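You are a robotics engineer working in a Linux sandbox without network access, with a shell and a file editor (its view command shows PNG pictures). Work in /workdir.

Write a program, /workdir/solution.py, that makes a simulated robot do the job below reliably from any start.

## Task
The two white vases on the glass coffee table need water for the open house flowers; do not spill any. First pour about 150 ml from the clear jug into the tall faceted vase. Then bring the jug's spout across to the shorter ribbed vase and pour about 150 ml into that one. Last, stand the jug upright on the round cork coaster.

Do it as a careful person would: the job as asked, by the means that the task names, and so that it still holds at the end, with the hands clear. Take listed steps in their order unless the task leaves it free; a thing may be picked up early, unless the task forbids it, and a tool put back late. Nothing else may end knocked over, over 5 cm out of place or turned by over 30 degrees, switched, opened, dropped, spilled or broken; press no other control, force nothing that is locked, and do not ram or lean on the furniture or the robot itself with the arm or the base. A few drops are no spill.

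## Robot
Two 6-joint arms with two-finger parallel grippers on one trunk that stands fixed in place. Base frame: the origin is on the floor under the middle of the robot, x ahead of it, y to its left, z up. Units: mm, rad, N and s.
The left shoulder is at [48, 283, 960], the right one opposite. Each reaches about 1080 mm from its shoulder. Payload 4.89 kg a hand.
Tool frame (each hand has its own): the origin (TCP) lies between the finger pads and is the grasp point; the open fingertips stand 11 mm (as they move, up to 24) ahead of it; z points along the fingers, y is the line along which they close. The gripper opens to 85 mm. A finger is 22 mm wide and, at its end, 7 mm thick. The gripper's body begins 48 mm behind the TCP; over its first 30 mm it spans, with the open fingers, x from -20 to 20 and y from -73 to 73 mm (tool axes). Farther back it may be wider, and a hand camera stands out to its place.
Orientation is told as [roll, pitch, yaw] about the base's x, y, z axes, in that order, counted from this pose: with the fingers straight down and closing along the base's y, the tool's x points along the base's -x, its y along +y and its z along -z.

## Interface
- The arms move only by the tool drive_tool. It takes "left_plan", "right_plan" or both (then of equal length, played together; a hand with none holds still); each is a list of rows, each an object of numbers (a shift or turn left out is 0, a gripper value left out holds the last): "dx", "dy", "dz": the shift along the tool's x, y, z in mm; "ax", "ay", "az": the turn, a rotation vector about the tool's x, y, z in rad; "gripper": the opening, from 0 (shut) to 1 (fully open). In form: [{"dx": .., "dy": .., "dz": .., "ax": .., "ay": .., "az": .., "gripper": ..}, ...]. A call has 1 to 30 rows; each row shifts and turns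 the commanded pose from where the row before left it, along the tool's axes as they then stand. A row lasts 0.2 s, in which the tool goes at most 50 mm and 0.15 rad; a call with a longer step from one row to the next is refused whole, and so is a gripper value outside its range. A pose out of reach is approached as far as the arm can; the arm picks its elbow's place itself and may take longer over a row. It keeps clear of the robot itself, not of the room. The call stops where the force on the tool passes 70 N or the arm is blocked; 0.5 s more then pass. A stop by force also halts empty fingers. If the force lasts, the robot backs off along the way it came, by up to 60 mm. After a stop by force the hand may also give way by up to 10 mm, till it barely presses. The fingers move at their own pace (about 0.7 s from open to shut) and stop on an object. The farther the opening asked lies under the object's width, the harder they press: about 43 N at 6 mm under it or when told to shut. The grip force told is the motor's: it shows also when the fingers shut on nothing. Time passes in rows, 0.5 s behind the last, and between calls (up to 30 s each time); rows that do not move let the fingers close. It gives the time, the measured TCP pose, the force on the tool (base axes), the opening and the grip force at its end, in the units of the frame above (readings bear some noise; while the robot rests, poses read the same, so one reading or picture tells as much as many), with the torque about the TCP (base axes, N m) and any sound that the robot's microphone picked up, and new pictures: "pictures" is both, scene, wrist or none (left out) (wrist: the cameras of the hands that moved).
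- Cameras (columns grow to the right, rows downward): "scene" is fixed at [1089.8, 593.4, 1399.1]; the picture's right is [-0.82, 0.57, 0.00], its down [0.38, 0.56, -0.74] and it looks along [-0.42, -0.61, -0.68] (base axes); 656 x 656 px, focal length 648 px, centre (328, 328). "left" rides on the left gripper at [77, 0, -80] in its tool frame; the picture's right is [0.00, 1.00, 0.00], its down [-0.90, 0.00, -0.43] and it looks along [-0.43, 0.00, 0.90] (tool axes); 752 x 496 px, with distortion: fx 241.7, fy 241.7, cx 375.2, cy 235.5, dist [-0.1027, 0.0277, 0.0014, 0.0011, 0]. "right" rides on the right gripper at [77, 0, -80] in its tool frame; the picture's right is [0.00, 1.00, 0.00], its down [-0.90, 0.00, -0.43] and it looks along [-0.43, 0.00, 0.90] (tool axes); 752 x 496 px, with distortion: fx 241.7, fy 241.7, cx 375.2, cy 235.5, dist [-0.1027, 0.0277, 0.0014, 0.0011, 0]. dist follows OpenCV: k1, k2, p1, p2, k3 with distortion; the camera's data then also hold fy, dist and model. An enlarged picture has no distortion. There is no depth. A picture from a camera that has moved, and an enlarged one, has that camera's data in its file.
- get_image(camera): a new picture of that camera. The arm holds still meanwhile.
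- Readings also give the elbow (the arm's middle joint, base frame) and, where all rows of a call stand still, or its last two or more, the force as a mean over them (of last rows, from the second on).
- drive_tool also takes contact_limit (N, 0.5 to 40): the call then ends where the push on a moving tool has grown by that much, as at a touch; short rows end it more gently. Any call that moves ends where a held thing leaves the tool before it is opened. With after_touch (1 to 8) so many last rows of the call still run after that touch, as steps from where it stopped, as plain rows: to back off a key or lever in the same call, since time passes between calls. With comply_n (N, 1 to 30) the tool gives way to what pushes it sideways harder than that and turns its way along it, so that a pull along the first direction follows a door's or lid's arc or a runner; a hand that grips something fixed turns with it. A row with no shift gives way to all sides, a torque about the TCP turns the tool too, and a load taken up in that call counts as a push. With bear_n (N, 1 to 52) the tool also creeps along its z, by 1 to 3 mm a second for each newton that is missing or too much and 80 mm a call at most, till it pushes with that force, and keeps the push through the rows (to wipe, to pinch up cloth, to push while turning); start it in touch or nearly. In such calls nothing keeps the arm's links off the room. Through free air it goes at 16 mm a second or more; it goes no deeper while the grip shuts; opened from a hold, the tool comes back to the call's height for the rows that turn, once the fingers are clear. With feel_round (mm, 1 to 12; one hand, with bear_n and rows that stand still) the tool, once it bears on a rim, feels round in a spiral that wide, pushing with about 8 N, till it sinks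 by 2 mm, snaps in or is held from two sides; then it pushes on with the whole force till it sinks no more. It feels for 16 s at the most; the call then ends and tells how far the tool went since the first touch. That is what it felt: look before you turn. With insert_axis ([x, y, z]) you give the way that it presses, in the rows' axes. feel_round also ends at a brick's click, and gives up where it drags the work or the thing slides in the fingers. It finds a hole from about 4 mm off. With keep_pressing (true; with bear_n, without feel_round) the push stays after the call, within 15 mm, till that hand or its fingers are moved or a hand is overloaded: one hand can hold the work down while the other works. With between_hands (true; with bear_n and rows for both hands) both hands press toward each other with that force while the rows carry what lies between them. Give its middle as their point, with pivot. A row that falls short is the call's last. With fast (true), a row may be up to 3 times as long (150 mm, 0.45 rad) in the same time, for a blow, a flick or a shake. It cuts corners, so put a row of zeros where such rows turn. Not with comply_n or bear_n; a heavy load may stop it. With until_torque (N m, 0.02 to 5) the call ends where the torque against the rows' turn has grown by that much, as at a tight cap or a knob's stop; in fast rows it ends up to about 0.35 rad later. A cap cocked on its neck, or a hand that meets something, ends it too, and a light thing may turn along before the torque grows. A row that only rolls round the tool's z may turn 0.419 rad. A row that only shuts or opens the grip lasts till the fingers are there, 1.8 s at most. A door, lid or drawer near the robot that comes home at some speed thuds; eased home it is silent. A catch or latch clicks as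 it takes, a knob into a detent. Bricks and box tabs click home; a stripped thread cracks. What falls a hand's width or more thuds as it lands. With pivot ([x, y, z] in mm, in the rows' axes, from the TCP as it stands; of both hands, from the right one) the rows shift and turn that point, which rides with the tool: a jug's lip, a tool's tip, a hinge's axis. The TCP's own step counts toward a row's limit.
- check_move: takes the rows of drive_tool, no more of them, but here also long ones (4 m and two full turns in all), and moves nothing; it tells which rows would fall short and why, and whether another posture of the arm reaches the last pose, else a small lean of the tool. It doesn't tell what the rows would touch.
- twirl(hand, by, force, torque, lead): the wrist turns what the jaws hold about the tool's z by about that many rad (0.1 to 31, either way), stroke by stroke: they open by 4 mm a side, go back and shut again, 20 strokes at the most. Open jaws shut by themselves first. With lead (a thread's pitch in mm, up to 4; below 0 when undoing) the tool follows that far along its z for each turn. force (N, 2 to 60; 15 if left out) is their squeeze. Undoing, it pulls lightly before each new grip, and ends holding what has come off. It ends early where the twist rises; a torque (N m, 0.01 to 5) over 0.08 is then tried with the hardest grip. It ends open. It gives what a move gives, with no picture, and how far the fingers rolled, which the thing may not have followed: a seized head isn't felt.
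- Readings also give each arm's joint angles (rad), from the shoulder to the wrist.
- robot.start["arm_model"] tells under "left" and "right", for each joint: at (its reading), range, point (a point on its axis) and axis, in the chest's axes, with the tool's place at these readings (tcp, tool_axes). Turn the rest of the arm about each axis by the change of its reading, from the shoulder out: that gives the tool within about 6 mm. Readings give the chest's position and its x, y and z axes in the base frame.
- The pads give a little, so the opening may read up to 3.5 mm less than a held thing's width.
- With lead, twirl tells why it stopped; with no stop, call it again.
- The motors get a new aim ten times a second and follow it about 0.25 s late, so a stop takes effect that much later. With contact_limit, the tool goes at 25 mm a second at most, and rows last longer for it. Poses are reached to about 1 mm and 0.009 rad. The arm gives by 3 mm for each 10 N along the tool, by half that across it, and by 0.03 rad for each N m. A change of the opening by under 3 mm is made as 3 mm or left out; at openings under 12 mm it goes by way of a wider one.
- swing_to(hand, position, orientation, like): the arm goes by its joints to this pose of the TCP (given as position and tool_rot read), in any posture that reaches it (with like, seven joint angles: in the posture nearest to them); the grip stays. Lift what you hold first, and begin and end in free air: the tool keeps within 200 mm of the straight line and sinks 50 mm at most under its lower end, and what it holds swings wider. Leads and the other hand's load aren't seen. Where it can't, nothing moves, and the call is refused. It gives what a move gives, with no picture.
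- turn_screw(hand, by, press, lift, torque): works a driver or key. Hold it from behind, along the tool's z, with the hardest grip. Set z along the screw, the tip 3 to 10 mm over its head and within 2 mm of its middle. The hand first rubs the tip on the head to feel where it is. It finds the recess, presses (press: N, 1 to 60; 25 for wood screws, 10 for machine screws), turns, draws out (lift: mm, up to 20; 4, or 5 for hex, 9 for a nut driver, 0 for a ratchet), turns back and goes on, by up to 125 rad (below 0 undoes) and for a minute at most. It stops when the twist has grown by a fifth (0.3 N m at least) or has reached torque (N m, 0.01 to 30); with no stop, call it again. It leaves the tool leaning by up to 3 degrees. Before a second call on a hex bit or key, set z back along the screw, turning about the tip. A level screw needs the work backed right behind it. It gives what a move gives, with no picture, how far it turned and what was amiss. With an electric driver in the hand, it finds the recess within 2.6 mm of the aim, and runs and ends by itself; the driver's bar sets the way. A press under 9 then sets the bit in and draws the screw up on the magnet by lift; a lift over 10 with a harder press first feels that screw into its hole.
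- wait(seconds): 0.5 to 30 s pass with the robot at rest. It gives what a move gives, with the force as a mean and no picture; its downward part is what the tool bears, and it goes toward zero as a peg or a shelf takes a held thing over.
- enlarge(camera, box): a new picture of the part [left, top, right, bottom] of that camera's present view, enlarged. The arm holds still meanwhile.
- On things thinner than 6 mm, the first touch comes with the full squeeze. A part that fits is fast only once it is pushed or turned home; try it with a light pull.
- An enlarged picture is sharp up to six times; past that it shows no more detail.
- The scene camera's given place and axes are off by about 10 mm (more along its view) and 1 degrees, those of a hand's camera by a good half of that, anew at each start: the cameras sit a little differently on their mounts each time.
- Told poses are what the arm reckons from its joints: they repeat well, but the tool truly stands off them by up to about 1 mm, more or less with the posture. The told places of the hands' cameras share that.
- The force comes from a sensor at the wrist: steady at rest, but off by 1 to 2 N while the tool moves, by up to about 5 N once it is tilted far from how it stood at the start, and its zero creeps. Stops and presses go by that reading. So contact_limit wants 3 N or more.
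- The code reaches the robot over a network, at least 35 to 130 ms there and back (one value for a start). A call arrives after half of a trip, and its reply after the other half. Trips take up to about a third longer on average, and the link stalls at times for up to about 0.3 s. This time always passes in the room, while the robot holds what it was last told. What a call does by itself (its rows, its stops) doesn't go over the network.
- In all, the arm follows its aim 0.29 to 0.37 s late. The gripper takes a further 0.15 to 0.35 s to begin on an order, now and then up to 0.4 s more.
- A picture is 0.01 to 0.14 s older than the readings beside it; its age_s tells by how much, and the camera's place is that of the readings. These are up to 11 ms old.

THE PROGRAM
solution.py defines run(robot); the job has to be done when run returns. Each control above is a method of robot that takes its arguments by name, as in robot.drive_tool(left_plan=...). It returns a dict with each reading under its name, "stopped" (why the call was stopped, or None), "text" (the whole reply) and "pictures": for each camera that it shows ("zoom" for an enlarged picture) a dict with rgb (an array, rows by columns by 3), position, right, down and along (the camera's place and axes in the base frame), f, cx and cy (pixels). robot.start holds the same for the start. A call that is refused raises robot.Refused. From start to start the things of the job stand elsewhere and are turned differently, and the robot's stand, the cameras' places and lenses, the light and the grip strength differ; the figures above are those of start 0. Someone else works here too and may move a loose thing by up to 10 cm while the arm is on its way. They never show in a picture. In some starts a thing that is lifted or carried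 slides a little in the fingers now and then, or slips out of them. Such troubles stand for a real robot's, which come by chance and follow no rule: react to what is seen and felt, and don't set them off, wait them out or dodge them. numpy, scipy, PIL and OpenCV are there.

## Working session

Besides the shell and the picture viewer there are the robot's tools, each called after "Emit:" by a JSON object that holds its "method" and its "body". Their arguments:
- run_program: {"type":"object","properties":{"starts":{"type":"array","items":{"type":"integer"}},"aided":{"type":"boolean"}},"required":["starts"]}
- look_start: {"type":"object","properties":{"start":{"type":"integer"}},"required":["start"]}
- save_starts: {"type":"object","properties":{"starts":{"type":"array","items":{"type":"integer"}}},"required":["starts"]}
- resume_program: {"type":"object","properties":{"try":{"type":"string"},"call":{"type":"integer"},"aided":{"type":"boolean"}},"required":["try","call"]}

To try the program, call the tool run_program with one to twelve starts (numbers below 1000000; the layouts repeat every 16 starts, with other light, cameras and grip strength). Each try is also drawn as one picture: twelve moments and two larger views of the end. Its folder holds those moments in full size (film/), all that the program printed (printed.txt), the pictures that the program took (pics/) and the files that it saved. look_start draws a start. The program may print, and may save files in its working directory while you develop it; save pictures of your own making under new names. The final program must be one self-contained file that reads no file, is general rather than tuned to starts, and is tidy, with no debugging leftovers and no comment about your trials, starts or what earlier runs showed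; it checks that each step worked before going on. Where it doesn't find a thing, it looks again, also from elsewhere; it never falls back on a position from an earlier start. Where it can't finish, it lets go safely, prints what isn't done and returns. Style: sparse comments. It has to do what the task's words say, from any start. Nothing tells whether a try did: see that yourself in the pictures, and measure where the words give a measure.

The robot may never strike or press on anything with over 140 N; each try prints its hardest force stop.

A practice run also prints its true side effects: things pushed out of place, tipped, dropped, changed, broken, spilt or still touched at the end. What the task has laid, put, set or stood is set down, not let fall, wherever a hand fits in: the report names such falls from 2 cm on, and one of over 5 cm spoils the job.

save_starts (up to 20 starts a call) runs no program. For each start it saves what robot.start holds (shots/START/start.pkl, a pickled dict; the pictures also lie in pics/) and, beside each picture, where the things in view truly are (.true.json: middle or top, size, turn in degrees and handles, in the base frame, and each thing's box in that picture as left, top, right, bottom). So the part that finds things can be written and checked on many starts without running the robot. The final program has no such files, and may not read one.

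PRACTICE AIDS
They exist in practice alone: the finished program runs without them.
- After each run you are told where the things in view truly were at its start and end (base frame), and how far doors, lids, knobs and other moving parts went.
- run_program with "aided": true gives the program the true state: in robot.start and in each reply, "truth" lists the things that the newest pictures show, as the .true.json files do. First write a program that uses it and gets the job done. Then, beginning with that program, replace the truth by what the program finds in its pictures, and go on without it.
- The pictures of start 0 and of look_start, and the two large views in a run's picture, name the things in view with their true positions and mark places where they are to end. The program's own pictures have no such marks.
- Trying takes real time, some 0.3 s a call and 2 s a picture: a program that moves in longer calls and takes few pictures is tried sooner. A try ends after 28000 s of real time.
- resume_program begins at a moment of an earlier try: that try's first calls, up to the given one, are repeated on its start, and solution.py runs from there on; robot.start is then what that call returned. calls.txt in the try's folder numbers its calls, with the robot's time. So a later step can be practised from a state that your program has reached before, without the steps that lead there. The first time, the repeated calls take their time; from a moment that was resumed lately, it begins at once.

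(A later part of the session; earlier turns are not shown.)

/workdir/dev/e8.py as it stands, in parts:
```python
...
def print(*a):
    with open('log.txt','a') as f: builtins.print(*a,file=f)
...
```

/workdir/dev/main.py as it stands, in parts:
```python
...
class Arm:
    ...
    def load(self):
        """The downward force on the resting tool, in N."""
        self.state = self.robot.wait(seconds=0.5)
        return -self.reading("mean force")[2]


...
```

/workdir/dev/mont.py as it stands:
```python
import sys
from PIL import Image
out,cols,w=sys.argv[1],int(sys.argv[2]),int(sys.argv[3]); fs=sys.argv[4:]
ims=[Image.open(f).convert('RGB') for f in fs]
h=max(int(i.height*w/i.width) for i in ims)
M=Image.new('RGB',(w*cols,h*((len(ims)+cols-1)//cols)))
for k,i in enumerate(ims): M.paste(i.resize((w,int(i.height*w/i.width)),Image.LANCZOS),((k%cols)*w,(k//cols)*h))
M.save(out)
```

```bash
cd /workdir && cat dev/wrap.py dev/dump.py dev/t_flow.py; ls runs runs/015_start35; cat runs/015_start35/log.txt | head -150; nproc
```

```text
# ======== dev wrapper
import builtins, pickle, traceback
np.set_printoptions(precision=2, suppress=True, linewidth=170)
_R = {}
def note(*a):
    with open('log.txt', 'a') as f: builtins.print(*a, file=f)
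def marks():
    T = _R['robot'].get_image(camera='scene').get('truth')
    if not T: return {}
    T = {t['name']: t for t in T}; out = {}
    if 'water jug' in T:
        j = T['water jug']; RJ = about_z(np.radians(j['yaw']) + np.pi); out[JUG] = (np.array(j['centre']) + RJ @ [24.5, 0, 104], RJ)
    for o in (TALL, RIBBED):
        if o.name in T: out[o] = (np.r_[T[o.name]['centre'][:2], o.z], np.eye(3))
    if 'coaster' in T: out[COASTER] = (np.array(T['coaster']['top']), np.eye(3))
    return out
def fmt(p):
    return f"{p[0].round(1)} {np.degrees(Rotation.from_matrix(p[1]).as_euler('xyz')).round(1)}"
def hook(cls, name, after):
    orig = getattr(cls, name)
    def f(self, *a, **k):
        r = orig(self, *a, **k); after(self, r, *a, **k); return r
    setattr(cls, name, f)
def _survey(self, r):
    M = marks() if 'truth' in _R['robot'].start else {}
    for o, p in self.places.items():
        note('place', o.name, fmt(p), *(('ERR', p[0] - M[o][0], round(np.degrees(heading_of(M[o][1].T @ p[1])), 1) if o.spout else '') if o in M else ()))
hook(Job, 'survey', _survey)
_cal = calibrate
def calibrate(cameras, found):
    pickle.dump(([(o.name, s.view.camera.name, s.view.picture, s.pose) for o, v in found.items() for s in v], {o.name: p for o, p in marks().items()}), open('S.pkl', 'wb'))
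    r = _cal(cameras, found); note('calib', round(r[1], 2), {o.name[:4]: ''.join(s.view.camera.name[0] for s in v) for o, v in found.items()}, *[c.mount * [1, 1, 1, 57, 57, 57] for c in cameras]); return r
hook(Camera, 'sight', lambda s, r, o, near, reach, *a, **k: note('   sight', s.name, o.name[:6], reach, *((round(r.quality, 2), r.pose[0] - near[0], r.standing(near[0][2])[0][:2] - near[0][:2], np.degrees(Rotation.from_matrix(r.pose[1]).as_euler('xyz')).round(1)) if r else ('NONE',))))
hook(Job, 'has_moved', lambda s, r, o, **k: r and note('MOVED', o.name, fmt(s.places[o])))
hook(Job, 'check_hold', lambda s, r: note('hold', s.hand.state['time_s'], fmt(compose(IN_HANDLE, inverse(s.hold))), 'open', s.hand.reading('opening')))
hook(Arm, 'grip', lambda s, r, o: note('grip', s.state['time_s'], o, r, s.reading('force')))
hook(Arm, 'drive', lambda s, r, *a, **k: r and note('stopped', r, fmt(s.pose), s.reading('force')))
hook(Job, 'pouring_heading', lambda s, r, *a: note('heading', np.degrees(r)))
def _w(s, r, time, load):
    p, x = s.estimate(); wt = np.exp((s.misfit.min() - s.misfit) / 2); m = np.average(s.filling, weights=wt)
    _R.setdefault('W', []).append(('w', time, s.tilt, load / .00981, id(s)))
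    if x > -20 or s.readings == 4: note(' w', time, 'tilt %.2f poured %.1f above %.1f fill %.0f +- %.1f misfit %.0f' % (s.tilt, p, x, m, np.sqrt(np.average((s.filling - m) ** 2, weights=wt)), s.misfit.min()), round(load / .00981), _R['job'].hand.reading('opening'))
    if _R.get('snap') and x > 35 and s.readings == 1:
        j = _R['job']; j.scene.enlarged(compose(j.jug, (LIP, np.eye(3)))[0] - 15 * UP, 60); note('snap')
hook(Meter, 'weighed', _w)
hook(Meter, 'tilted', lambda s, r, time, tilt: _R.setdefault('W', []).append(('m', time, tilt, np.nan, id(s))))
hook(Job, 'pour', lambda s, r, *a: pickle.dump(_R['W'], open('W.pkl', 'wb')))
hook(Job, '__init__', lambda s, r, robot: _R.update(job=s))
_run = run
def run(robot):
    _R['robot'] = robot
    try: _run(robot)
    except Exception:
        note(traceback.format_exc()); print(traceback.format_exc()[-400:])

_job_run = _run
_R['snap'] = True
def dump(job, vase):
    H = job.hand; R = axes(-UP, np.array([0., 1, 0])); m = job.places[vase][0]
    H.move(raised(H.pose, 100))
    H.swing((np.array([650., 200, 1000]), R), H.home); H.grip(5)
    H.move((np.r_[m[:2], 850], R)); H.move((m - 22 * UP, R), step=15); H.grip(85)
    H.move((m + 20 * UP, R), step=5); H.move((m + 330 * UP, R), step=20); H.move((np.array([640., 420, 1080]), R), step=20)
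    note('vase load', H.load())
    p = H.pose[0]; H.follow(lambda s: (p + s * np.array([100, 0, 150]), turn([0, -2.5 * s, 0]) @ R), angle=.08)
    robot = job.hand.robot; robot.wait(seconds=12); note('vase load', H.load(), H.reading('opening'))
def _run(robot):
    _job_run(robot)
    vase = (TALL, RIBBED)[int(robot.start['left_position'][0] * 10) % 2]; print('DUMP', vase.name)
    dump(_R['job'], vase)
import pickle,numpy as np,sys
from scipy.optimize import least_squares
np.set_printoptions(precision=3,suppress=True,linewidth=200)
runs={s:pickle.load(open(f'/workdir/runs/013_start{s}/L.pkl','rb')) for s in (34,36,37,38,40,41)}
TOT={34:349,36:218,40:395}
def sim(L,k,p,ks,c1,c2,th0,delay,dth=None):
    C=lambda th:-(c1*(th-72)+c2*(th-72)**2)
    V=C(th0); V0=V; t=L[0][1]-delay; th=L[0][2]; out=[]; seg=-1
    def adv(V,th,dt):
        x=V-C(th)
        if x<=0: return V
        kk=k*np.exp(ks*(th-72))
        x=50*((x/50)**(1-p)+(p-1)*kk/50*dt)**(1/(1-p))
        return C(th)+x
    for kind,ts,a,w,o in L:
        if kind=='m':
            V=adv(V,th,ts-delay-t); t=ts-delay; seg+=1; th=a+(dth[seg] if dth is not None and seg<len(dth) else 0)
        else:
            V=adv(V,th,ts-.3-t); t=ts-.3; out.append((seg,V,w))
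    return np.array(out),V0-V
def res(x,show=False,fix={}):
    x=x.copy()
    for i,v in fix.items(): x[i]=v
    R=[]
    for i,(s,L) in enumerate(runs.items()):
        o,tot=sim(L,*x[:5],x[6+i],x[5])
        for g in np.unique(o[:,0]):
            m=o[o[:,0]==g]; r=m[:,2]-m[:,1]; n=len(r)
            K=1.5**2*np.eye(n)+1.3**2*np.minimum.outer(np.arange(n),np.arange(n))+1e4
            R+=list(np.linalg.solve(np.linalg.cholesky(K),r-r[0]))
            if show==2: print((r-r.mean()).round().astype(int))
        if s in TOT: R.append((tot-TOT[s])/10)
        if show: print(s,round(x[6+i],2),round(tot),TOT.get(s))
    return np.array(R)
x0=np.r_[8,1.5,0,30,0,.3,67.8,71,67,63.8,67.7,72.3]
for fix in ({},{1:1.5},{1:1.5,2:0},{1:1.0001},{1:2.}):
    r=least_squares(res,x0,kwargs=dict(fix=fix)); J=r.jac; print(fix,r.x[:6],np.sqrt(np.diag(np.linalg.pinv(J.T@J)))[:6],2*r.cost,len(r.fun)); 
    if len(fix)<2 and fix.get(1,1.5)==1.5: res(r.x,1,fix)
# noise structure from dry segments
D=[]
for s,L in runs.items():
    seg=[]
    for r in L:
        if r[0]=='m': seg.append([])
        else: seg[-1].append(r[3])
    D+=[seg[0]]+[g for g in seg[1:-1] if abs(g[0]-g[3])<4 and s!=38 or 0]
D=np.array(D); print(len(D),[round(np.mean((D[:,k:]-D[:,:-k])**2),1) for k in range(1,12)])
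print(np.diff([r[1] for r in runs[34]])[:22])
runs:
002_start2
003_start1
003_start10
003_start12
003_start5
003_start8
004_start1
004_start10
004_start12
004_start5
004_start8
005_start8
006_start8
007_start8
008_start16
008_start18
008_start19
008_start23
009_start17
009_start20
009_start21
009_start22
009_start24
009_start25
009_start26
009_start27
009_start28
009_start29
009_start30
009_start31
010_start24
010_start26
011_start32
011_start33
012_start32
012_start33
013_start34
013_start35
013_start36
013_start37
013_start38
013_start39
013_start40
013_start41
014_start35
015_start35
015_start39
015_start42
015_start43

runs/015_start35:
S.pkl
W.pkl
calls.txt
film
film.png
log.txt
pics
printed.txt
solution.py
   sight left jug 28.0 0.98 [ 0.58  0.59 -2.81] [ 1.13 -0.39] [  0.2  -0.1 -78. ]
   sight right jug 28.0 0.92 [-2.26  9.39  0.2 ] [-2.3   9.61] [ -0.2   1.3 -78.2]
   sight scene jug 84.0 0.62 [ 56.74 -87.93 -12.11] [ 61.82 -98.04] [ 0.4 -0.2 -3.6]
   sight left tall f 28.0 1.0 [ 5.49 -2.96 -3.51] [ 3.59 -2.11] [ 0. -0. -0.]
   sight right tall f 28.0 0.98 [ 2.83  4.93 -6.72] [-0.59  0.57] [ 0.5  0.5 -0.1]
   sight scene tall f 84.0 0.96 [11.42  1.94 12.7 ] [10.44 10.77] [ 0.6  0.3 -0. ]
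   sight left ribbed 28.0 0.97 [ 2.66 -4.5  -3.77] [ 2.11 -3.12] [0.3 0.  0. ]
   sight right ribbed 28.0 0.92 [-2.06  2.84 -1.07] [-2.22  2.41] [2.7 2.5 0. ]
   sight scene ribbed 84.0 NONE
   sight left coaste 28.0 1.0 [ 1.18 -5.35 -5.91] [ 2.42 -3.38] [-1.2  0.9 -0. ]
   sight right coaste 28.0 1.0 [-6.27  6.06 -9.9 ] [-4.36  3.78] [1.5 1.3 0. ]
   sight scene coaste 84.0 1.0 [0.38 8.8  6.01] [-2.33 10.97] [2.  1.7 0. ]
   sight left jug 28.0 0.7 [ 4.06  0.6  -3.28] [4.46 0.38] [ -0.3  -0.1 -77.9]
   sight right jug 28.0 0.78 [-7.47  9.88 -8.97] [-5.39 -3.21] [ -0.4   1.3 -78.4]
   sight left tall f 28.0 1.0 [ 6.76 -1.37 -3.12] [4.32 0.82] [ 0.  -0.1 -0. ]
   sight right tall f 28.0 0.72 [ -9.95 -14.88   8.28] [-6.38 -5.8 ] [-0.1 -4.1  0. ]
   sight left ribbed 28.0 1.0 [4.24 1.31 0.69] [4.43 0.79] [2.8 1.  0.2]
   sight right ribbed 28.0 0.89 [-7.15 -0.93 -4.08] [-7.49 -4.09] [-2.7  1.  -0.2]
   sight left coaste 28.0 1.0 [ 2.95 -2.57 -6.52] [4.01 1.32] [-2.   0.3 -0.1]
   sight right coaste 28.0 1.0 [-11.33   1.82  -8.78] [-9.23 -2.63] [1.9 0.7 0. ]
calib 0.57 {'jug': 'lr', 'tall': 'lrsl', 'ribb': 'lrlr', 'coas': 'lrslr'} [-1.64  1.66 -0.34 -0.06 -0.13  0.32] [-2.77  3.79 -0.01 -0.11 -0.36 -0.38] [-6.31  4.12 13.88 -0.68 -0.13 -0.31]
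place jug [608.2 425.4 668.8] [  0.    0.  -78.5] ERR [ 2.08  0.34 -0.18] -0.5
place tall faceted vase [923.8 157.1 741.3] [ 0.   0.  -7.3] ERR [-0.18  0.1   0.29] 
place ribbed vase [773.6  77.7 658.3] [0.  0.  8.4] ERR [0.65 1.69 1.27] 
place coaster [557.5  30.2 466. ] [ 0.   0.  -5.7] ERR [ 2.46  2.18 -0.03] 
grip 23.7 55 55.2 [ 0.3 -0.4  0.1]
   sight right jug 20 0.81 [-1.48 11.18 -6.38] [-0.08  1.9 ] [  0.1   1.1 -78.5]
   sight scene jug 20 0.88 [-0.85  4.38 -2.01] [0.14 2.4 ] [ -0.2   0.9 -80.3]
grip 33.7 0 21.6 [-1.8  1.2  0.7]
grip 53.8 55 55.2 [ 0.1 -0.3  0.1]
   sight right jug 20 0.64 [ 1.77  9.52 -4.71] [2.79 2.67] [  -0.6   -0.5 -125.8]
   sight scene jug 20 0.91 [ 2.3   3.49 -0.67] [2.62 2.83] [ 0.1 -0.5 95.3]
MOVED jug [610.8 428.2 668.8] [ 0.   0.  95.3]
grip 64.2 25 25.2 [ 1.3  0.2 -5.5]
   sight right jug 20 0.82 [-0.8   3.75 -2.86] [-0.18 -0.4 ] [ 0.1 -0.2 95.4]
   sight scene jug 20 0.89 [-0.29  0.65 -0.69] [ 0.04 -0.03] [ 0.1 -0.5 95.3]
   sight right jug 20 0.82 [-0.68  2.95 -2.36] [-0.17 -0.48] [ 0.1 -0.1 95.4]
   sight scene jug 20 0.89 [ 0.28 -0.72  0.63] [-0.02 -0.1 ] [-0.  -0.4 95.4]
   sight right jug 20 0.78 [-0.78  3.23 -2.7 ] [-0.2  -0.69] [ 0.  -0.2 95.3]
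   sight scene jug 20 0.88 [ 0.3  -0.86  0.68] [-0.03 -0.2 ] [-0.1 -0.4 95.5]
grip 86.2 85 72.8 [-0.6  0.  -1.5]
   sight right jug 25 0.68 [  0.44   7.92 -11.28] [ 2.97 -9.46] [-0.3  0.8 93.7]
   sight scene jug 25 0.88 [ 3.38  1.68 -2.06] [ 4.42 -0.45] [ 0.5  2.  95.6]
hold 92.4 [ 0.8 -3.4 -1.4] [0.4 0.4 0.4] open 73.2
heading 40.0
   sight right tall f 20 1.0 [ 1.38  7.28 -5.43] [-1.    1.33] [-0.2 -0.1 -7.4]
   sight scene tall f 20 0.98 [-0.16  2.19 -3.29] [ 0.08 -0.05] [ 0.2 -0.1 -7.3]
   sight right ribbed 20 NONE
   sight scene ribbed 20 NONE
   sight right ribbed 130 NONE
   sight scene ribbed 130 NONE
   sight right jug 25 NONE
   sight scene jug 25 0.9 [-3.36  3.8  -4.58] [-1.65  0.69] [ 1.   0.5 38.6]
hold 107.5 [-0.1 -3.6  0.3] [ 1.5  1.1 -1.3] open 73.2
   sight right tall f 20 0.99 [ 1.38  7.17 -5.28] [-0.93  1.38] [-0.2 -0.  -7.2]
   sight scene tall f 20 0.98 [-0.15  2.06 -3.1 ] [ 0.07 -0.06] [ 0.2 -0.2 -7.4]
   sight right tall f 20 0.75 [ -8.32 -13.8   15.2 ] [-1.69  2.92] [ 0.4  2.  -7.4]
   sight scene tall f 20 NONE
 w 120.8 tilt 53.98 poured 0.0 above -495.2 fill 538 +- 292.9 misfit 0 1675 73.2
 w 126.4 tilt 56.78 poured 0.1 above -439.3 fill 483 +- 261.1 misfit 3 1586 73.2
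 w 132.0 tilt 58.55 poured 0.0 above -408.5 fill 446 +- 240.0 misfit 5 1597 73.2
 w 137.7 tilt 60.41 poured 0.0 above -375.2 fill 410 +- 219.4 misfit 13 1676 73.2
 w 143.3 tilt 62.11 poured 0.0 above -343.1 fill 381 +- 202.6 misfit 22 1599 73.2
 w 148.9 tilt 63.90 poured 0.0 above -312.3 fill 349 +- 184.4 misfit 24 1631 73.2
 w 154.6 tilt 65.81 poured 0.2 above -273.4 fill 324 +- 169.6 misfit 24 1648 73.2
 w 160.2 tilt 67.62 poured 0.1 above -247.8 fill 290 +- 150.1 misfit 26 1683 73.2
 w 165.9 tilt 69.40 poured 0.2 above -215.6 fill 266 +- 136.1 misfit 27 1698 73.2
 w 171.5 tilt 71.02 poured 0.1 above -196.3 fill 235 +- 118.7 misfit 28 1685 73.2
 w 174.9 tilt 73.03 poured 20.3 above 12.5 fill 405 +- 66.1 misfit 28 1650 73.2
 w 176.0 tilt 73.03 poured 32.5 above 23.5 fill 428 +- 9.0 misfit 28 1642 73.2
 w 177.1 tilt 73.03 poured 39.5 above 18.9 fill 430 +- 7.7 misfit 28 1636 73.2
 w 179.3 tilt 74.51 poured 58.9 above 41.4 fill 430 +- 7.7 misfit 28 1625 73.2
snap
 w 180.7 tilt 74.51 poured 72.0 above 28.7 fill 430 +- 7.6 misfit 28 1611 73.2
 w 181.8 tilt 74.51 poured 79.3 above 22.1 fill 431 +- 7.4 misfit 30 1601 73.2
 w 182.8 tilt 74.51 poured 84.2 above 17.8 fill 432 +- 7.3 misfit 31 1595 73.2
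 w 185.0 tilt 75.96 poured 102.5 above 39.7 fill 432 +- 7.3 misfit 31 1601 73.2
snap
 w 186.2 tilt 75.96 poured 113.2 above 29.0 fill 432 +- 7.3 misfit 31 1590 73.2
 w 187.3 tilt 75.96 poured 119.9 above 22.3 fill 432 +- 7.3 misfit 31 1583 73.2
 w 188.4 tilt 75.96 poured 124.8 above 17.5 fill 432 +- 7.3 misfit 32 1577 73.2
 w 189.5 tilt 75.96 poured 128.5 above 13.9 fill 432 +- 7.3 misfit 36 1569 73.2
 w 190.6 tilt 75.96 poured 131.1 above 11.3 fill 432 +- 7.3 misfit 36 1569 73.2
 w 191.6 tilt 75.96 poured 133.0 above 9.4 fill 432 +- 7.3 misfit 36 1567 73.2
 w 192.8 tilt 75.96 poured 134.8 above 7.7 fill 432 +- 7.3 misfit 37 1563 73.2
 w 193.8 tilt 75.96 poured 135.9 above 6.5 fill 432 +- 7.3 misfit 37 1561 73.2
 w 194.9 tilt 75.96 poured 137.0 above 5.5 fill 432 +- 7.3 misfit 38 1563 73.2
 w 197.1 tilt 76.35 poured 140.8 above 12.3 fill 432 +- 7.3 misfit 38 1537 73.2
 w 198.2 tilt 76.35 poured 143.0 above 10.0 fill 432 +- 7.3 misfit 38 1533 73.2
 w 199.2 tilt 76.35 poured 144.6 above 8.4 fill 432 +- 7.3 misfit 38 1532 73.2
 w 200.3 tilt 76.35 poured 146.0 above 7.0 fill 432 +- 7.3 misfit 38 1530 73.2
 w 201.4 tilt 76.35 poured 147.1 above 5.9 fill 432 +- 7.3 misfit 39 1531 73.2
 w 203.5 tilt 77.19 poured 153.8 above 21.6 fill 432 +- 7.3 misfit 39 1504 73.2
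heading 40.0
   sight right ribbed 20 0.92 [-0.27  1.27 -1.42] [-0.4   0.16] [-2.4  0.8  8.2]
   sight scene ribbed 20 0.84 [ 0.57 -2.37  4.4 ] [-0.59 -0.17] [1.1 0.8 8.4]
   sight right tall f 20 1.0 [ 1.48  7.47 -5.53] [-0.94  1.41] [-0.2 -0.1 -7.4]
   sight scene tall f 20 0.98 [-0.15  2.08 -3.12] [ 0.07 -0.06] [ 0.2 -0.2 -7.4]
   sight right jug 25 0.9 [ 0.76  7.07 -5.68] [2.07 2.38] [-0.   0.1 40.6]
   sight scene jug 25 0.78 [-3.41  5.12 -9.52] [2.04 0.84] [ 0.5 -0.  39.1]
hold 224.1 [ 2.6 -3.7  0.7] [ 1.5  1.3 -1.2] open 73.2
   sight right ribbed 20 0.77 [-0.26  1.78 -2.18] [-0.46  0.09] [-2.3  0.8  8.2]
   sight scene ribbed 20 0.76 [ 2.91 -6.65 13.12] [-0.57 -0.1 ] [ 0.2 -0.5  8.4]
   sight right ribbed 20 NONE
   sight scene ribbed 20 0.74 [ 0.74 -1.77  3.48] [-0.18 -0.02] [ 1.7 -0.7  8.3]
 w 237.1 tilt 54.40 poured 0.1 above -481.5 fill 535 +- 291.1 misfit 0 1489 73.2
 w 242.7 tilt 56.76 poured 0.1 above -435.2 fill 488 +- 264.2 misfit 2 1485 73.2
 w 248.6 tilt 58.19 poured 0.0 above -414.4 fill 454 +- 244.6 misfit 3 1519 73.2
 w 254.2 tilt 60.71 poured 0.0 above -368.0 fill 406 +- 217.3 misfit 4 1481 73.2
 w 259.9 tilt 62.19 poured 0.1 above -339.0 fill 382 +- 203.3 misfit 4 1489 73.2
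 w 265.4 tilt 63.69 poured 0.1 above -309.6 fill 359 +- 190.0 misfit 4 1498 73.6
 w 271.1 tilt 65.92 poured 0.0 above -278.6 fill 314 +- 164.3 misfit 7 1476 73.6
 w 276.7 tilt 67.31 poured 0.0 above -254.7 fill 293 +- 151.8 misfit 9 1525 73.6
 w 282.3 tilt 69.48 poured 0.1 above -217.5 fill 261 +- 133.6 misfit 9 1515 73.6
 w 287.9 tilt 71.32 poured 0.2 above -188.1 fill 234 +- 118.2 misfit 10 1501 73.6
 w 293.6 tilt 72.95 poured 0.2 above -164.9 fill 209 +- 103.8 misfit 11 1511 73.6
 w 299.2 tilt 75.00 poured 0.4 above -131.6 fill 185 +- 89.4 misfit 13 1570 73.6
 w 304.9 tilt 76.53 poured 0.8 above -106.1 fill 169 +- 79.6 misfit 14 1536 73.6
 w 309.4 tilt 78.47 poured 26.5 above 19.6 fill 269 +- 14.6 misfit 17 1504 73.6
 w 310.5 tilt 78.47 poured 35.7 above 17.0 fill 276 +- 10.7 misfit 18 1497 73.6
 w 312.6 tilt 79.83 poured 50.8 above 36.4 fill 276 +- 10.7 misfit 18 1467 73.6
snap
 w 313.8 tilt 79.83 poured 59.9 above 26.8 fill 275 +- 10.8 misfit 18 1459 73.6
 w 314.9 tilt 79.83 poured 67.4 above 20.8 fill 277 +- 10.4 misfit 19 1449 73.6
 w 316.0 tilt 79.83 poured 72.3 above 16.4 fill 277 +- 10.3 misfit 20 1444 73.6
 w 318.1 tilt 81.72 poured 90.7 above 44.0 fill 277 +- 10.3 misfit 20 1433 73.6
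snap
 w 319.3 tilt 81.72 poured 102.9 above 31.9 fill 277 +- 10.3 misfit 20 1420 73.6
 w 320.4 tilt 81.72 poured 110.6 above 24.4 fill 278 +- 10.3 misfit 20 1411 73.6
 w 321.5 tilt 81.72 poured 115.9 above 19.0 fill 277 +- 10.3 misfit 20 1407 73.6
 w 323.7 tilt 82.91 poured 130.8 above 31.9 fill 277 +- 10.3 misfit 20 1371 73.6
 w 324.7 tilt 82.91 poured 137.8 above 25.0 fill 278 +- 10.2 misfit 24 1359 73.6
 w 325.8 tilt 82.91 poured 143.4 above 19.4 fill 278 +- 10.2 misfit 25 1352 73.6
   sight right coaste 20 1.0 [-2.22  3.51 -7.22] [-0.56 -0.14] [ 1.6  0.6 -5.6]
   sight scene coaste 20 1.0 [-3.53  2.67 -7.95] [-0.03 -0.09] [ 1.3  1.4 -5.7]
   sight right jug 25 0.88 [-1.12  4.29 -5.57] [ 1.2  -0.99] [ 0.2  0.5 44.3]
   sight scene jug 25 0.77 [ -7.45   4.99 -12.76] [ 1.24 -1.94] [ 1.1  0.5 42.4]
hold 347.4 [ 2.9 -4.9  0.3] [ 1.6  1.5 -1.9] open 73.6
   sight right coaste 20 0.75 [-2.45  3.96 -7.85] [-0.65 -0.01] [ 2.2  0.9 -5.7]
   sight scene coaste 20 0.72 [-3.85  2.94 -8.51] [-0.1  -0.01] [ 1.6  1.8 -5.7]
   sight right coaste 20 0.79 [ 0.29 -1.85  9.06] [-1.81  2.77] [ 7.   3.4 -5.4]
   sight scene coaste 20 0.79 [ 3.42 -2.71 13.25] [-2.45  1.92] [ 4.4  6.1 -5.5]
stopped stopped in row 6 (left hand): the force on the tool changed by as much as was asked; the commanded pose now lies on the row's line, as far along as the tool got [515.8 -28.7 592.6] [ -88.6    2.1 -133. ] [ 2.2 -1.  -2.3]
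grip 360.2 25 24.8 [ 0.7 -0.4 -3.1]
   sight right jug 20 0.89 [ 1.98  3.45 -2.56] [2.79 1.63] [ 0.6  0.3 44.6]
   sight scene jug 20 0.88 [-2.65  4.21 -8.87] [2.35 0.24] [ 1.6  0.4 43.6]
grip 374.1 5 5.6 [-0.2 -0.7 -0.2]
grip 388.4 85 41.2 [-2.8  0.7  8.6]
vase load 8.21
Traceback (most recent call last):
2
```

```bash
cd /workdir && ls runs/015_start35/pics | head -80 | tr '\n' ' '; python3 dev/mont.py pics/stream1.png 2 600 runs/015_start35/pics/157_zoom.png runs/015_start35/pics/164_zoom.png runs/015_start35/pics/280_zoom.png runs/015_start35/pics/287_zoom.png
```

```text
000_left.json 000_left.png 000_right.json 000_right.png 000_scene.json 000_scene.png 002_right.json 002_right.png 005_left.json 005_left.png 006_zoom.json 006_zoom.png 007_zoom.json 007_zoom.png 008_zoom.json 008_zoom.png 009_zoom.json 009_zoom.png 010_zoom.json 010_zoom.png 011_zoom.json 011_zoom.png 012_zoom.json 012_zoom.png 013_zoom.json 013_zoom.png 014_zoom.json 014_zoom.png 015_zoom.json 015_zoom.png 016_zoom.json 016_zoom.png 017_zoom.json 017_zoom.png 020_right.json 020_right.png 022_left.json 022_left.png 023_zoom.json 023_zoom.png 024_zoom.json 024_zoom.png 026_zoom.json 026_zoom.png 027_zoom.json 027_zoom.png 028_zoom.json 028_zoom.png 029_zoom.json 029_zoom.png 030_zoom.json 030_zoom.png 031_zoom.json 031_zoom.png 032_scene.json 032_scene.png 033_scene.json 033_scene.png 036_zoom.json 036_zoom.png 037_zoom.json 037_zoom.png 050_zoom.json 050_zoom.png 051_zoom.json 051_zoom.png 055_zoom.json 055_zoom.png 056_zoom.json 056_zoom.png 059_zoom.json 059_zoom.png 060_zoom.json 060_zoom.png 062_zoom.json 062_zoom.png 063_zoom.json 063_zoom.png 071_zoom.json 071_zoom.png 
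```

View /workdir/pics/stream1.png

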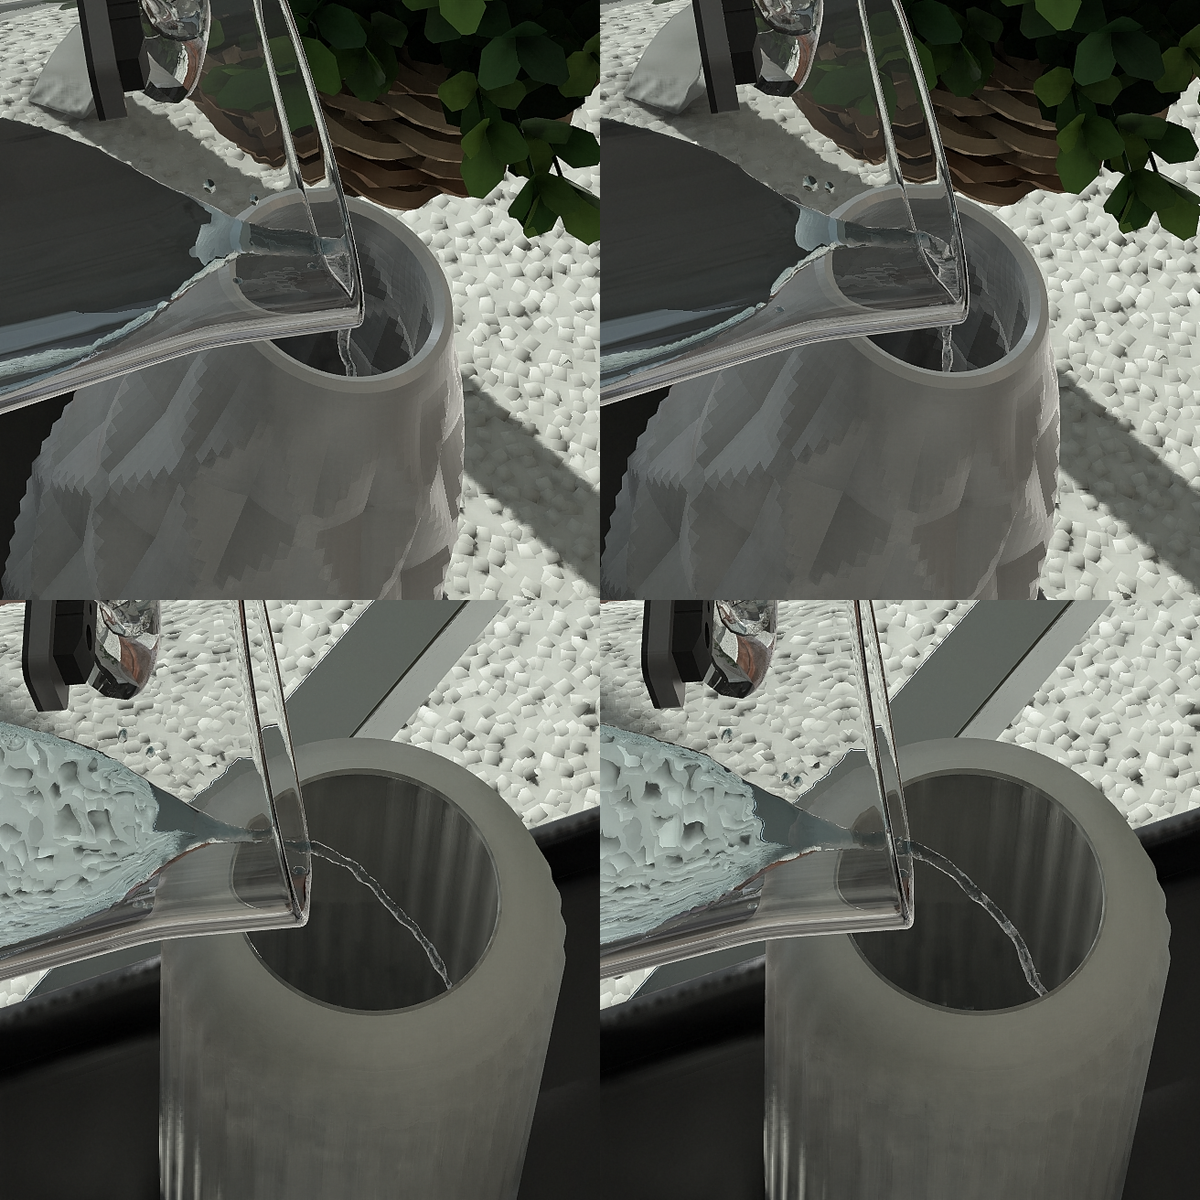

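```bash
cd /workdir && cat dev/t_reach.py; python3 - <<'E'
import json,glob
f=sorted(glob.glob('shots/0/pics/*scene.true.json'))[0]
for t in json.load(open(f)) if isinstance(json.load(open(f)),list) else json.load(open(f))['things']: print(t)
E
for d in runs/012_* runs/015_*; do echo $d; grep -a "^ w\|^heading" $d/log.txt | awk '/heading/{if(l)print l; l=""} /^ w/{l=$0} END{print l}'; done; cat dev/shape.py | head -40
```

```text
import sys,json,pickle; sys.path.insert(0,'/workdir/dev')
from main import *
np.set_printoptions(precision=2,suppress=True,linewidth=170)
class R: pass
for s in range(16):
    r=R(); r.start=pickle.load(open(f'/workdir/shots/{s}/start.pkl','rb')); j=Job(r)
    T={t['name']:t for t in json.load(open(f'/workdir/shots/{s}/pics/000_scene.true.json'))['things']}
    RJ=about_z(np.radians(T['water jug']['yaw']+180))
    j.places={JUG:(np.array(T['water jug']['centre'])+RJ@[24.5,0,104],RJ),COASTER:(np.array(T['coaster']['top']),np.eye(3))}
    for o in (TALL,RIBBED): j.places[o]=(np.r_[T[o.name]['centre'][:2],o.z],np.eye(3))
    j.hold=IN_HANDLE; out=f"{s:2d} take{int(j.can_take(j.places[JUG]))} "+''.join(str(int(j.can_take((j.places[JUG][0],about_z(np.radians(h)))))) for h in (50,65,80,95))
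    q=j.hand.solve(raised(compose((j.places[JUG][0],about_z(1.3)),IN_HANDLE),320),SIDEWAYS)
    for v,o in((TALL,RIBBED),(RIBBED,TALL)):
        out+=f' | {j.places[v][0][:2]} '
        for h in range(-5,100,10):
            jugs=[j.pouring(v,np.radians(h),t) for t in (0,30,55,70,86)]; tools=[compose(x,j.hold) for x in jugs]
            body=[x[0]-d*x[1][:,2] for x in jugs for d in (30,100,160)]+[backed(t,b)[0] for t in tools for b in (0,80,160,240,320)]
            off=np.array(body)-j.places[o][0]; room=np.hypot(np.maximum(np.hypot(*off.T[:2])-50,0),np.maximum(off[:,2],0)).min()
            out+=f"{min(room,199):4.0f}" if j.hand.reaches([raised(tools[0],CARRY_Z-jugs[0][0][2])]+tools,q) else '   .'
    out+=f' | {j.places[COASTER][0][:2]} '
    for h in range(15,110,15):
        jug=j.places[COASTER][0]+209*UP,about_z(np.radians(h)); tool=compose(jug,j.hold)
        out+=str(int(j.hand.reaches([raised(tool,CARRY_Z-jug[0][2]),tool,backed(tool,80),raised(backed(tool,80),250)],q)))
    print(out)
{'name': 'water jug', 'centre': [696.0, 327.0, 565.0], 'size': [175.0, 119.0, 210.0], 'yaw': 97.0, 'tilt': 0, 'foot_top_z': [460.0, 670.0], 'handles': [[686.0, 407.0, 594.0]], 'box': [385, 462, 503, 608]}
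{'name': 'tall faceted vase', 'centre': [1017.0, 91.0, 603.0], 'size': [128.0, 125.0, 275.0], 'yaw': -90.0, 'tilt': 0, 'foot_top_z': [466.0, 741.0], 'box': [103, 447, 206, 608]}
{'name': 'ribbed vase', 'centre': [987.0, -44.0, 561.0], 'size': [116.0, 116.0, 191.0], 'yaw': -91.0, 'tilt': 0, 'foot_top_z': [466.0, 657.0], 'box': [88, 404, 183, 490]}
{'name': 'coaster', 'top': [717.0, 78.0, 466.0], 'size': [80.0, 80.0], 'yaw': 179.0}
runs/012_start32

runs/012_start33

runs/015_start35
 w 203.5 tilt 77.19 poured 153.8 above 21.6 fill 432 +- 7.3 misfit 39 1504 73.2
 w 325.8 tilt 82.91 poured 143.4 above 19.4 fill 278 +- 10.2 misfit 25 1352 73.6
runs/015_start39
 w 163.6 tilt 71.49 poured 143.6 above 24.4 fill 585 +- 9.4 misfit 25 1370 74.8
 w 264.9 tilt 75.13 poured 147.7 above 11.0 fill 471 +- 8.4 misfit 50 1178 75.2
runs/015_start42
 w 160.1 tilt 75.58 poured 150.7 above 22.9 fill 473 +- 9.0 misfit 37 1508 73.1
 w 285.0 tilt 80.50 poured 148.6 above 6.0 fill 327 +- 9.8 misfit 30 1368 73.5
runs/015_start43
 w 146.9 tilt 73.42 poured 146.0 above 17.2 fill 524 +- 7.7 misfit 12 1426 72.8
 w 255.3 tilt 78.10 poured 145.2 above 15.8 fill 394 +- 8.2 misfit 19 1276 73.2
import sys,glob; sys.path.insert(0,'/workdir/dev')
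from base import *
from builtins import print
from scipy.optimize import least_squares
from scipy.ndimage import map_coordinates, gaussian_filter1d
def samp(img,c,P):
    uv=project(c,P); return map_coordinates(img,[uv[...,1]-.5,uv[...,0]-.5],order=1,mode='nearest')
PH=np.radians(np.arange(0,360,3)); E=np.c_[np.cos(PH),np.sin(PH),0*PH]
def circ(c,ctr,r0,kind):
    rgb=c['rgb'].astype(float); g=np.log(rgb.mean(2)+10) if kind!='coaster' else -(rgb[...,0]-rgb[...,2])/(rgb.sum(2)+30)
    g=cv2.GaussianBlur(g,(0,0),1); ctr=np.array(ctr,float)
    for w in(14,8,4,2):
        rr=np.arange(r0-w,r0+w,.1); prof=samp(g,c,ctr+rr[None,:,None]*E[:,None]); d=gaussian_filter1d(prof,3,axis=1,order=1)
        r=rr[d.argmax(1)]; P=ctr[:2]+r[:,None]*E[:,:2]
        s=least_squares(lambda x:np.linalg.norm(P-x[:2],axis=1)-x[2],[*ctr[:2],r0],loss='cauchy',f_scale=.5); ctr[:2]=s.x[:2]; r0=s.x[2]
    return ctr,r0,np.median(abs(s.fun))
prof=[]; RR={k:[] for k in('tall','rib','coaster')}
for f in sorted(glob.glob('runs/00[89]_*/D.pkl')):
    D=pickle.load(open(f,'rb')); T=D['truth']; j=T['water jug']; yaw=np.radians(j['yaw'])+np.pi
    O=np.array(j['centre'])+Rz(yaw)@[24.5,0,103]
    marks={'tall':(np.r_[T['tall faceted vase']['centre'][:2],741],28),'rib':(np.r_[T['ribbed vase']['centre'][:2],657],38),'coaster':(np.array(T['coaster']['top']),40)}
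    for V in D['views'][:2]:
        for k,(m,r) in marks.items():
            c,r,e=circ(V[k],m,r,k); RR[k].append((r,e,*(c-m)[:2]))
    for V in D['views'][2:]:
        c=V['jug']; g=cv2.GaussianBlur(np.log(c['rgb'].mean(2)+10),(0,0),1); ctr=O.copy(); EJ=E@Rz(yaw).T
        for it in range(3):
            rr=np.arange(35,75,.1); p=gaussian_filter1d(samp(g,c,ctr+rr[None,:,None]*EJ[:,None]),7,axis=1); r=rr[p.argmin(1)]
            m=np.cos(PH)<.3; P=(ctr[:2]+r[:,None]*EJ[:,:2])[m]
            s=least_squares(lambda x:np.linalg.norm(P-x[:2],axis=1)-x[2],[*ctr[:2],47],loss='cauchy',f_scale=.5); ctr[:2]=s.x[:2]
        prof.append(r)
for k,v in RR.items(): print(k,np.median(v,0),np.std(v,0))
p=np.median(prof,0); print(((p+np.roll(p[::-1],1))/2)[:61]); print(np.std(prof,0)[:30])
```

```bash
cd /workdir && for s in 39 42 43; do echo == $s; grep -a "^hold" runs/015_start$s/log.txt; done; grep -a "^ w\|^heading" runs/015_start39/log.txt | awk '$8>-100 || /heading/'
```

```text
== 39
hold 81.4 [ 2.5 -3.6 -1.2] [ 0.1  0.1 -1.7] open 74.4
hold 97.2 [ 4.5 -1.7 -3.9] [-1.4  1.8 -3.2] open 74.8
hold 184.2 [ 2.3 -4.   0. ] [-0.1  1.2 -2.2] open 74.8
hold 285.6 [ 1.9 -5.1  0. ] [ 0.1  1.2 -1.9] open 75.2
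== 42
hold 57.2 [ 0.  -1.  -0.7] [ 0.6  1.3 -0.1] open 73.1
hold 71.2 [ 1.1 -0.9 -1. ] [-0.5  1.5 -0.6] open 73.1
hold 180.8 [ 1.3 -1.8  0.2] [ 0.3  1.6 -0.9] open 73.1
hold 306.6 [ 1.3 -3.6  0.5] [ 0.6  2.  -2. ] open 73.5
== 43
hold 56.3 [ 0.3 -2.6 -0.1] [ 2.3  1.4 -0.5] open 72.8
hold 70.2 [ 1.4 -0.  -1.3] [ 0.3  1.6 -0.2] open 72.8
hold 166.9 [-0.4 -0.6 -2.7] [ 0.5  1.  -0.7] open 72.8
hold 276.4 [-0.6 -2.3 -2.9] [ 0.6  1.3 -0.8] open 73.2
heading 40.0
 w 146.5 tilt 67.59 poured 25.4 above 8.8 fill 573 +- 94.2 misfit 12 1456 74.8
 w 147.6 tilt 67.59 poured 29.8 above 21.8 fill 590 +- 16.2 misfit 13 1451 74.8
 w 148.6 tilt 67.59 poured 34.1 above 17.8 fill 590 +- 10.6 misfit 13 1445 74.8
 w 150.8 tilt 69.11 poured 55.0 above 45.0 fill 590 +- 10.5 misfit 13 1458 74.8
 w 151.9 tilt 69.11 poured 66.1 above 33.3 fill 590 +- 10.4 misfit 13 1448 74.8
 w 152.9 tilt 69.11 poured 71.2 above 25.9 fill 587 +- 9.9 misfit 16 1444 74.8
 w 154.0 tilt 69.11 poured 75.7 above 20.0 fill 586 +- 9.6 misfit 18 1439 74.8
 w 156.1 tilt 70.03 poured 90.5 above 33.8 fill 586 +- 9.6 misfit 18 1429 74.8
 w 157.2 tilt 70.03 poured 98.6 above 25.7 fill 586 +- 9.6 misfit 18 1421 74.8
 w 158.2 tilt 70.03 poured 103.6 above 20.4 fill 586 +- 9.5 misfit 20 1420 74.8
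 w 159.3 tilt 70.03 poured 107.5 above 16.1 fill 585 +- 9.4 misfit 24 1419 74.8
 w 161.4 tilt 71.49 poured 125.2 above 42.9 fill 585 +- 9.4 misfit 24 1386 74.8
 w 162.6 tilt 71.49 poured 136.9 above 31.1 fill 585 +- 9.4 misfit 24 1376 74.8
 w 163.6 tilt 71.49 poured 143.6 above 24.4 fill 585 +- 9.4 misfit 25 1370 74.8
heading 40.0
 w 244.5 tilt 71.34 poured 16.8 above -13.8 fill 425 +- 106.1 misfit 31 1315 75.2
 w 245.6 tilt 71.34 poured 23.3 above 17.1 fill 462 +- 27.8 misfit 31 1311 75.2
 w 246.6 tilt 71.34 poured 31.3 above 17.0 fill 470 +- 8.6 misfit 32 1304 75.2
 w 248.8 tilt 72.64 poured 47.7 above 39.0 fill 470 +- 8.6 misfit 32 1292 75.2
 w 249.9 tilt 72.64 poured 57.3 above 29.3 fill 470 +- 8.5 misfit 32 1282 75.2
 w 251.0 tilt 72.64 poured 64.5 above 22.5 fill 470 +- 8.5 misfit 32 1274 75.2
 w 252.0 tilt 72.64 poured 69.4 above 18.1 fill 470 +- 8.4 misfit 33 1269 75.2
 w 254.2 tilt 73.94 poured 86.0 above 38.8 fill 470 +- 8.4 misfit 33 1262 75.2
 w 255.3 tilt 73.94 poured 95.6 above 29.1 fill 470 +- 8.4 misfit 33 1254 75.2
 w 256.4 tilt 73.94 poured 102.3 above 22.4 fill 470 +- 8.4 misfit 33 1247 75.2
 w 257.4 tilt 73.94 poured 107.0 above 17.9 fill 471 +- 8.4 misfit 36 1238 75.2
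 w 259.6 tilt 75.13 poured 123.2 above 35.3 fill 471 +- 8.4 misfit 36 1213 75.2
 w 260.7 tilt 75.13 poured 131.8 above 26.7 fill 471 +- 8.4 misfit 40 1199 75.2
 w 261.7 tilt 75.13 poured 137.5 above 21.2 fill 471 +- 8.4 misfit 48 1188 75.2
 w 262.8 tilt 75.13 poured 142.0 above 16.6 fill 471 +- 8.4 misfit 49 1185 75.2
 w 263.8 tilt 75.13 poured 145.1 above 13.6 fill 471 +- 8.4 misfit 49 1185 75.2
 w 264.9 tilt 75.13 poured 147.7 above 11.0 fill 471 +- 8.4 misfit 50 1178 75.2
```

```bash
cd /workdir && sed -n 55,110p runs/015_start35/calls.txt | cut -c1-220; cat runs/015_start35/printed.txt; grep -l -i torque dev/*.py; grep -a -i -r "torque" runs/00[2-7]*/log.txt runs/00[2-7]*/printed.txt 2>/dev/null | head
```

```text
55 87.3 s wait
56 91.4 s drive_tool
57 92.4 s wait
58 92.5 s enlarge
59 92.7 s enlarge
60 97.9 s drive_tool
61 104.4 s drive_tool
62 104.5 s enlarge
63 104.6 s enlarge
64 104.7 s enlarge
65 104.9 s enlarge
66 105.1 s enlarge
67 105.3 s enlarge
68 107.5 s drive_tool
69 107.6 s enlarge
70 108.0 s enlarge
71 108.2 s enlarge
72 108.3 s enlarge
73 112.3 s drive_tool
74 116.2 s drive_tool
75 116.2 s enlarge
76 116.4 s enlarge
77 117.6 s wait
78 118.6 s wait
79 119.7 s wait
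80 120.8 s wait
81 122.1 s drive_tool
82 123.2 s wait
83 124.2 s wait
84 125.3 s wait
85 126.4 s wait
86 127.7 s drive_tool
87 128.8 s wait
88 129.9 s wait
89 130.9 s wait
90 132.0 s wait
91 133.3 s drive_tool
92 134.4 s wait
93 135.5 s wait
94 136.6 s wait
95 137.7 s wait
96 138.9 s drive_tool
97 140.0 s wait
98 141.1 s wait
99 142.2 s wait
100 143.3 s wait
101 144.6 s drive_tool
102 145.7 s wait
103 146.7 s wait
104 147.8 s wait
105 148.9 s wait
106 150.3 s drive_tool
107 151.4 s wait
108 152.5 s wait
109 153.5 s wait
110 154.6 s wait
Poured about 159 ml into the tall faceted vase.
Poured about 148 ml into the ribbed vase.
DUMP ribbed vase
 s: (p + s * np.array([100, 0, 150]), turn([0, -2.5 * s, 0]) @ R), angle=.08)
                   ~~~~~~~~^^^^^^^^^^^^^^^^^^^^^^^^^^^^^^^^^^^^^^^^^^^^^^^^^^^^^^^^^^^^^^^^^^^^^^^^^^^^^^^^^^^^
  File "solution.py", line 382, in follow
    raise Trouble(f"the {self.side} arm did not get to its pose ({stopped or 'out of reach'})")
<run_path>.Trouble: the left arm did not get to its pose (out of reach)

dev/e2.py
dev/e3.py
dev/e4.py
dev/e5.py
dev/e6.py
runs/004_start1/log.txt:left_wrist_torque: [-1.41, 0.1, -0.12]
runs/004_start1/log.txt:left_wrist_torque: [0.05, -0.09, 0.1]
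runs/004_start10/log.txt:left_wrist_torque: [-0.21, -0.35, -0.36]
runs/004_start10/log.txt:left_wrist_torque: [0.01, -0.07, -0.4]
runs/004_start12/log.txt:left_wrist_torque: [-0.75, -0.84, -0.07]
runs/004_start12/log.txt:left_wrist_torque: [-0.01, -0.66, -0.07]
runs/004_start5/log.txt:left_wrist_torque: [-1.08, -0.08, -0.11]
runs/004_start5/log.txt:left_wrist_torque: [0.55, 0.22, -0.02]
runs/004_start8/log.txt:left_wrist_torque: [-0.66, -0.04, 0.4]
runs/005_start8/log.txt:left_wrist_torque: [-0.68, -0.08, 0.41]
```

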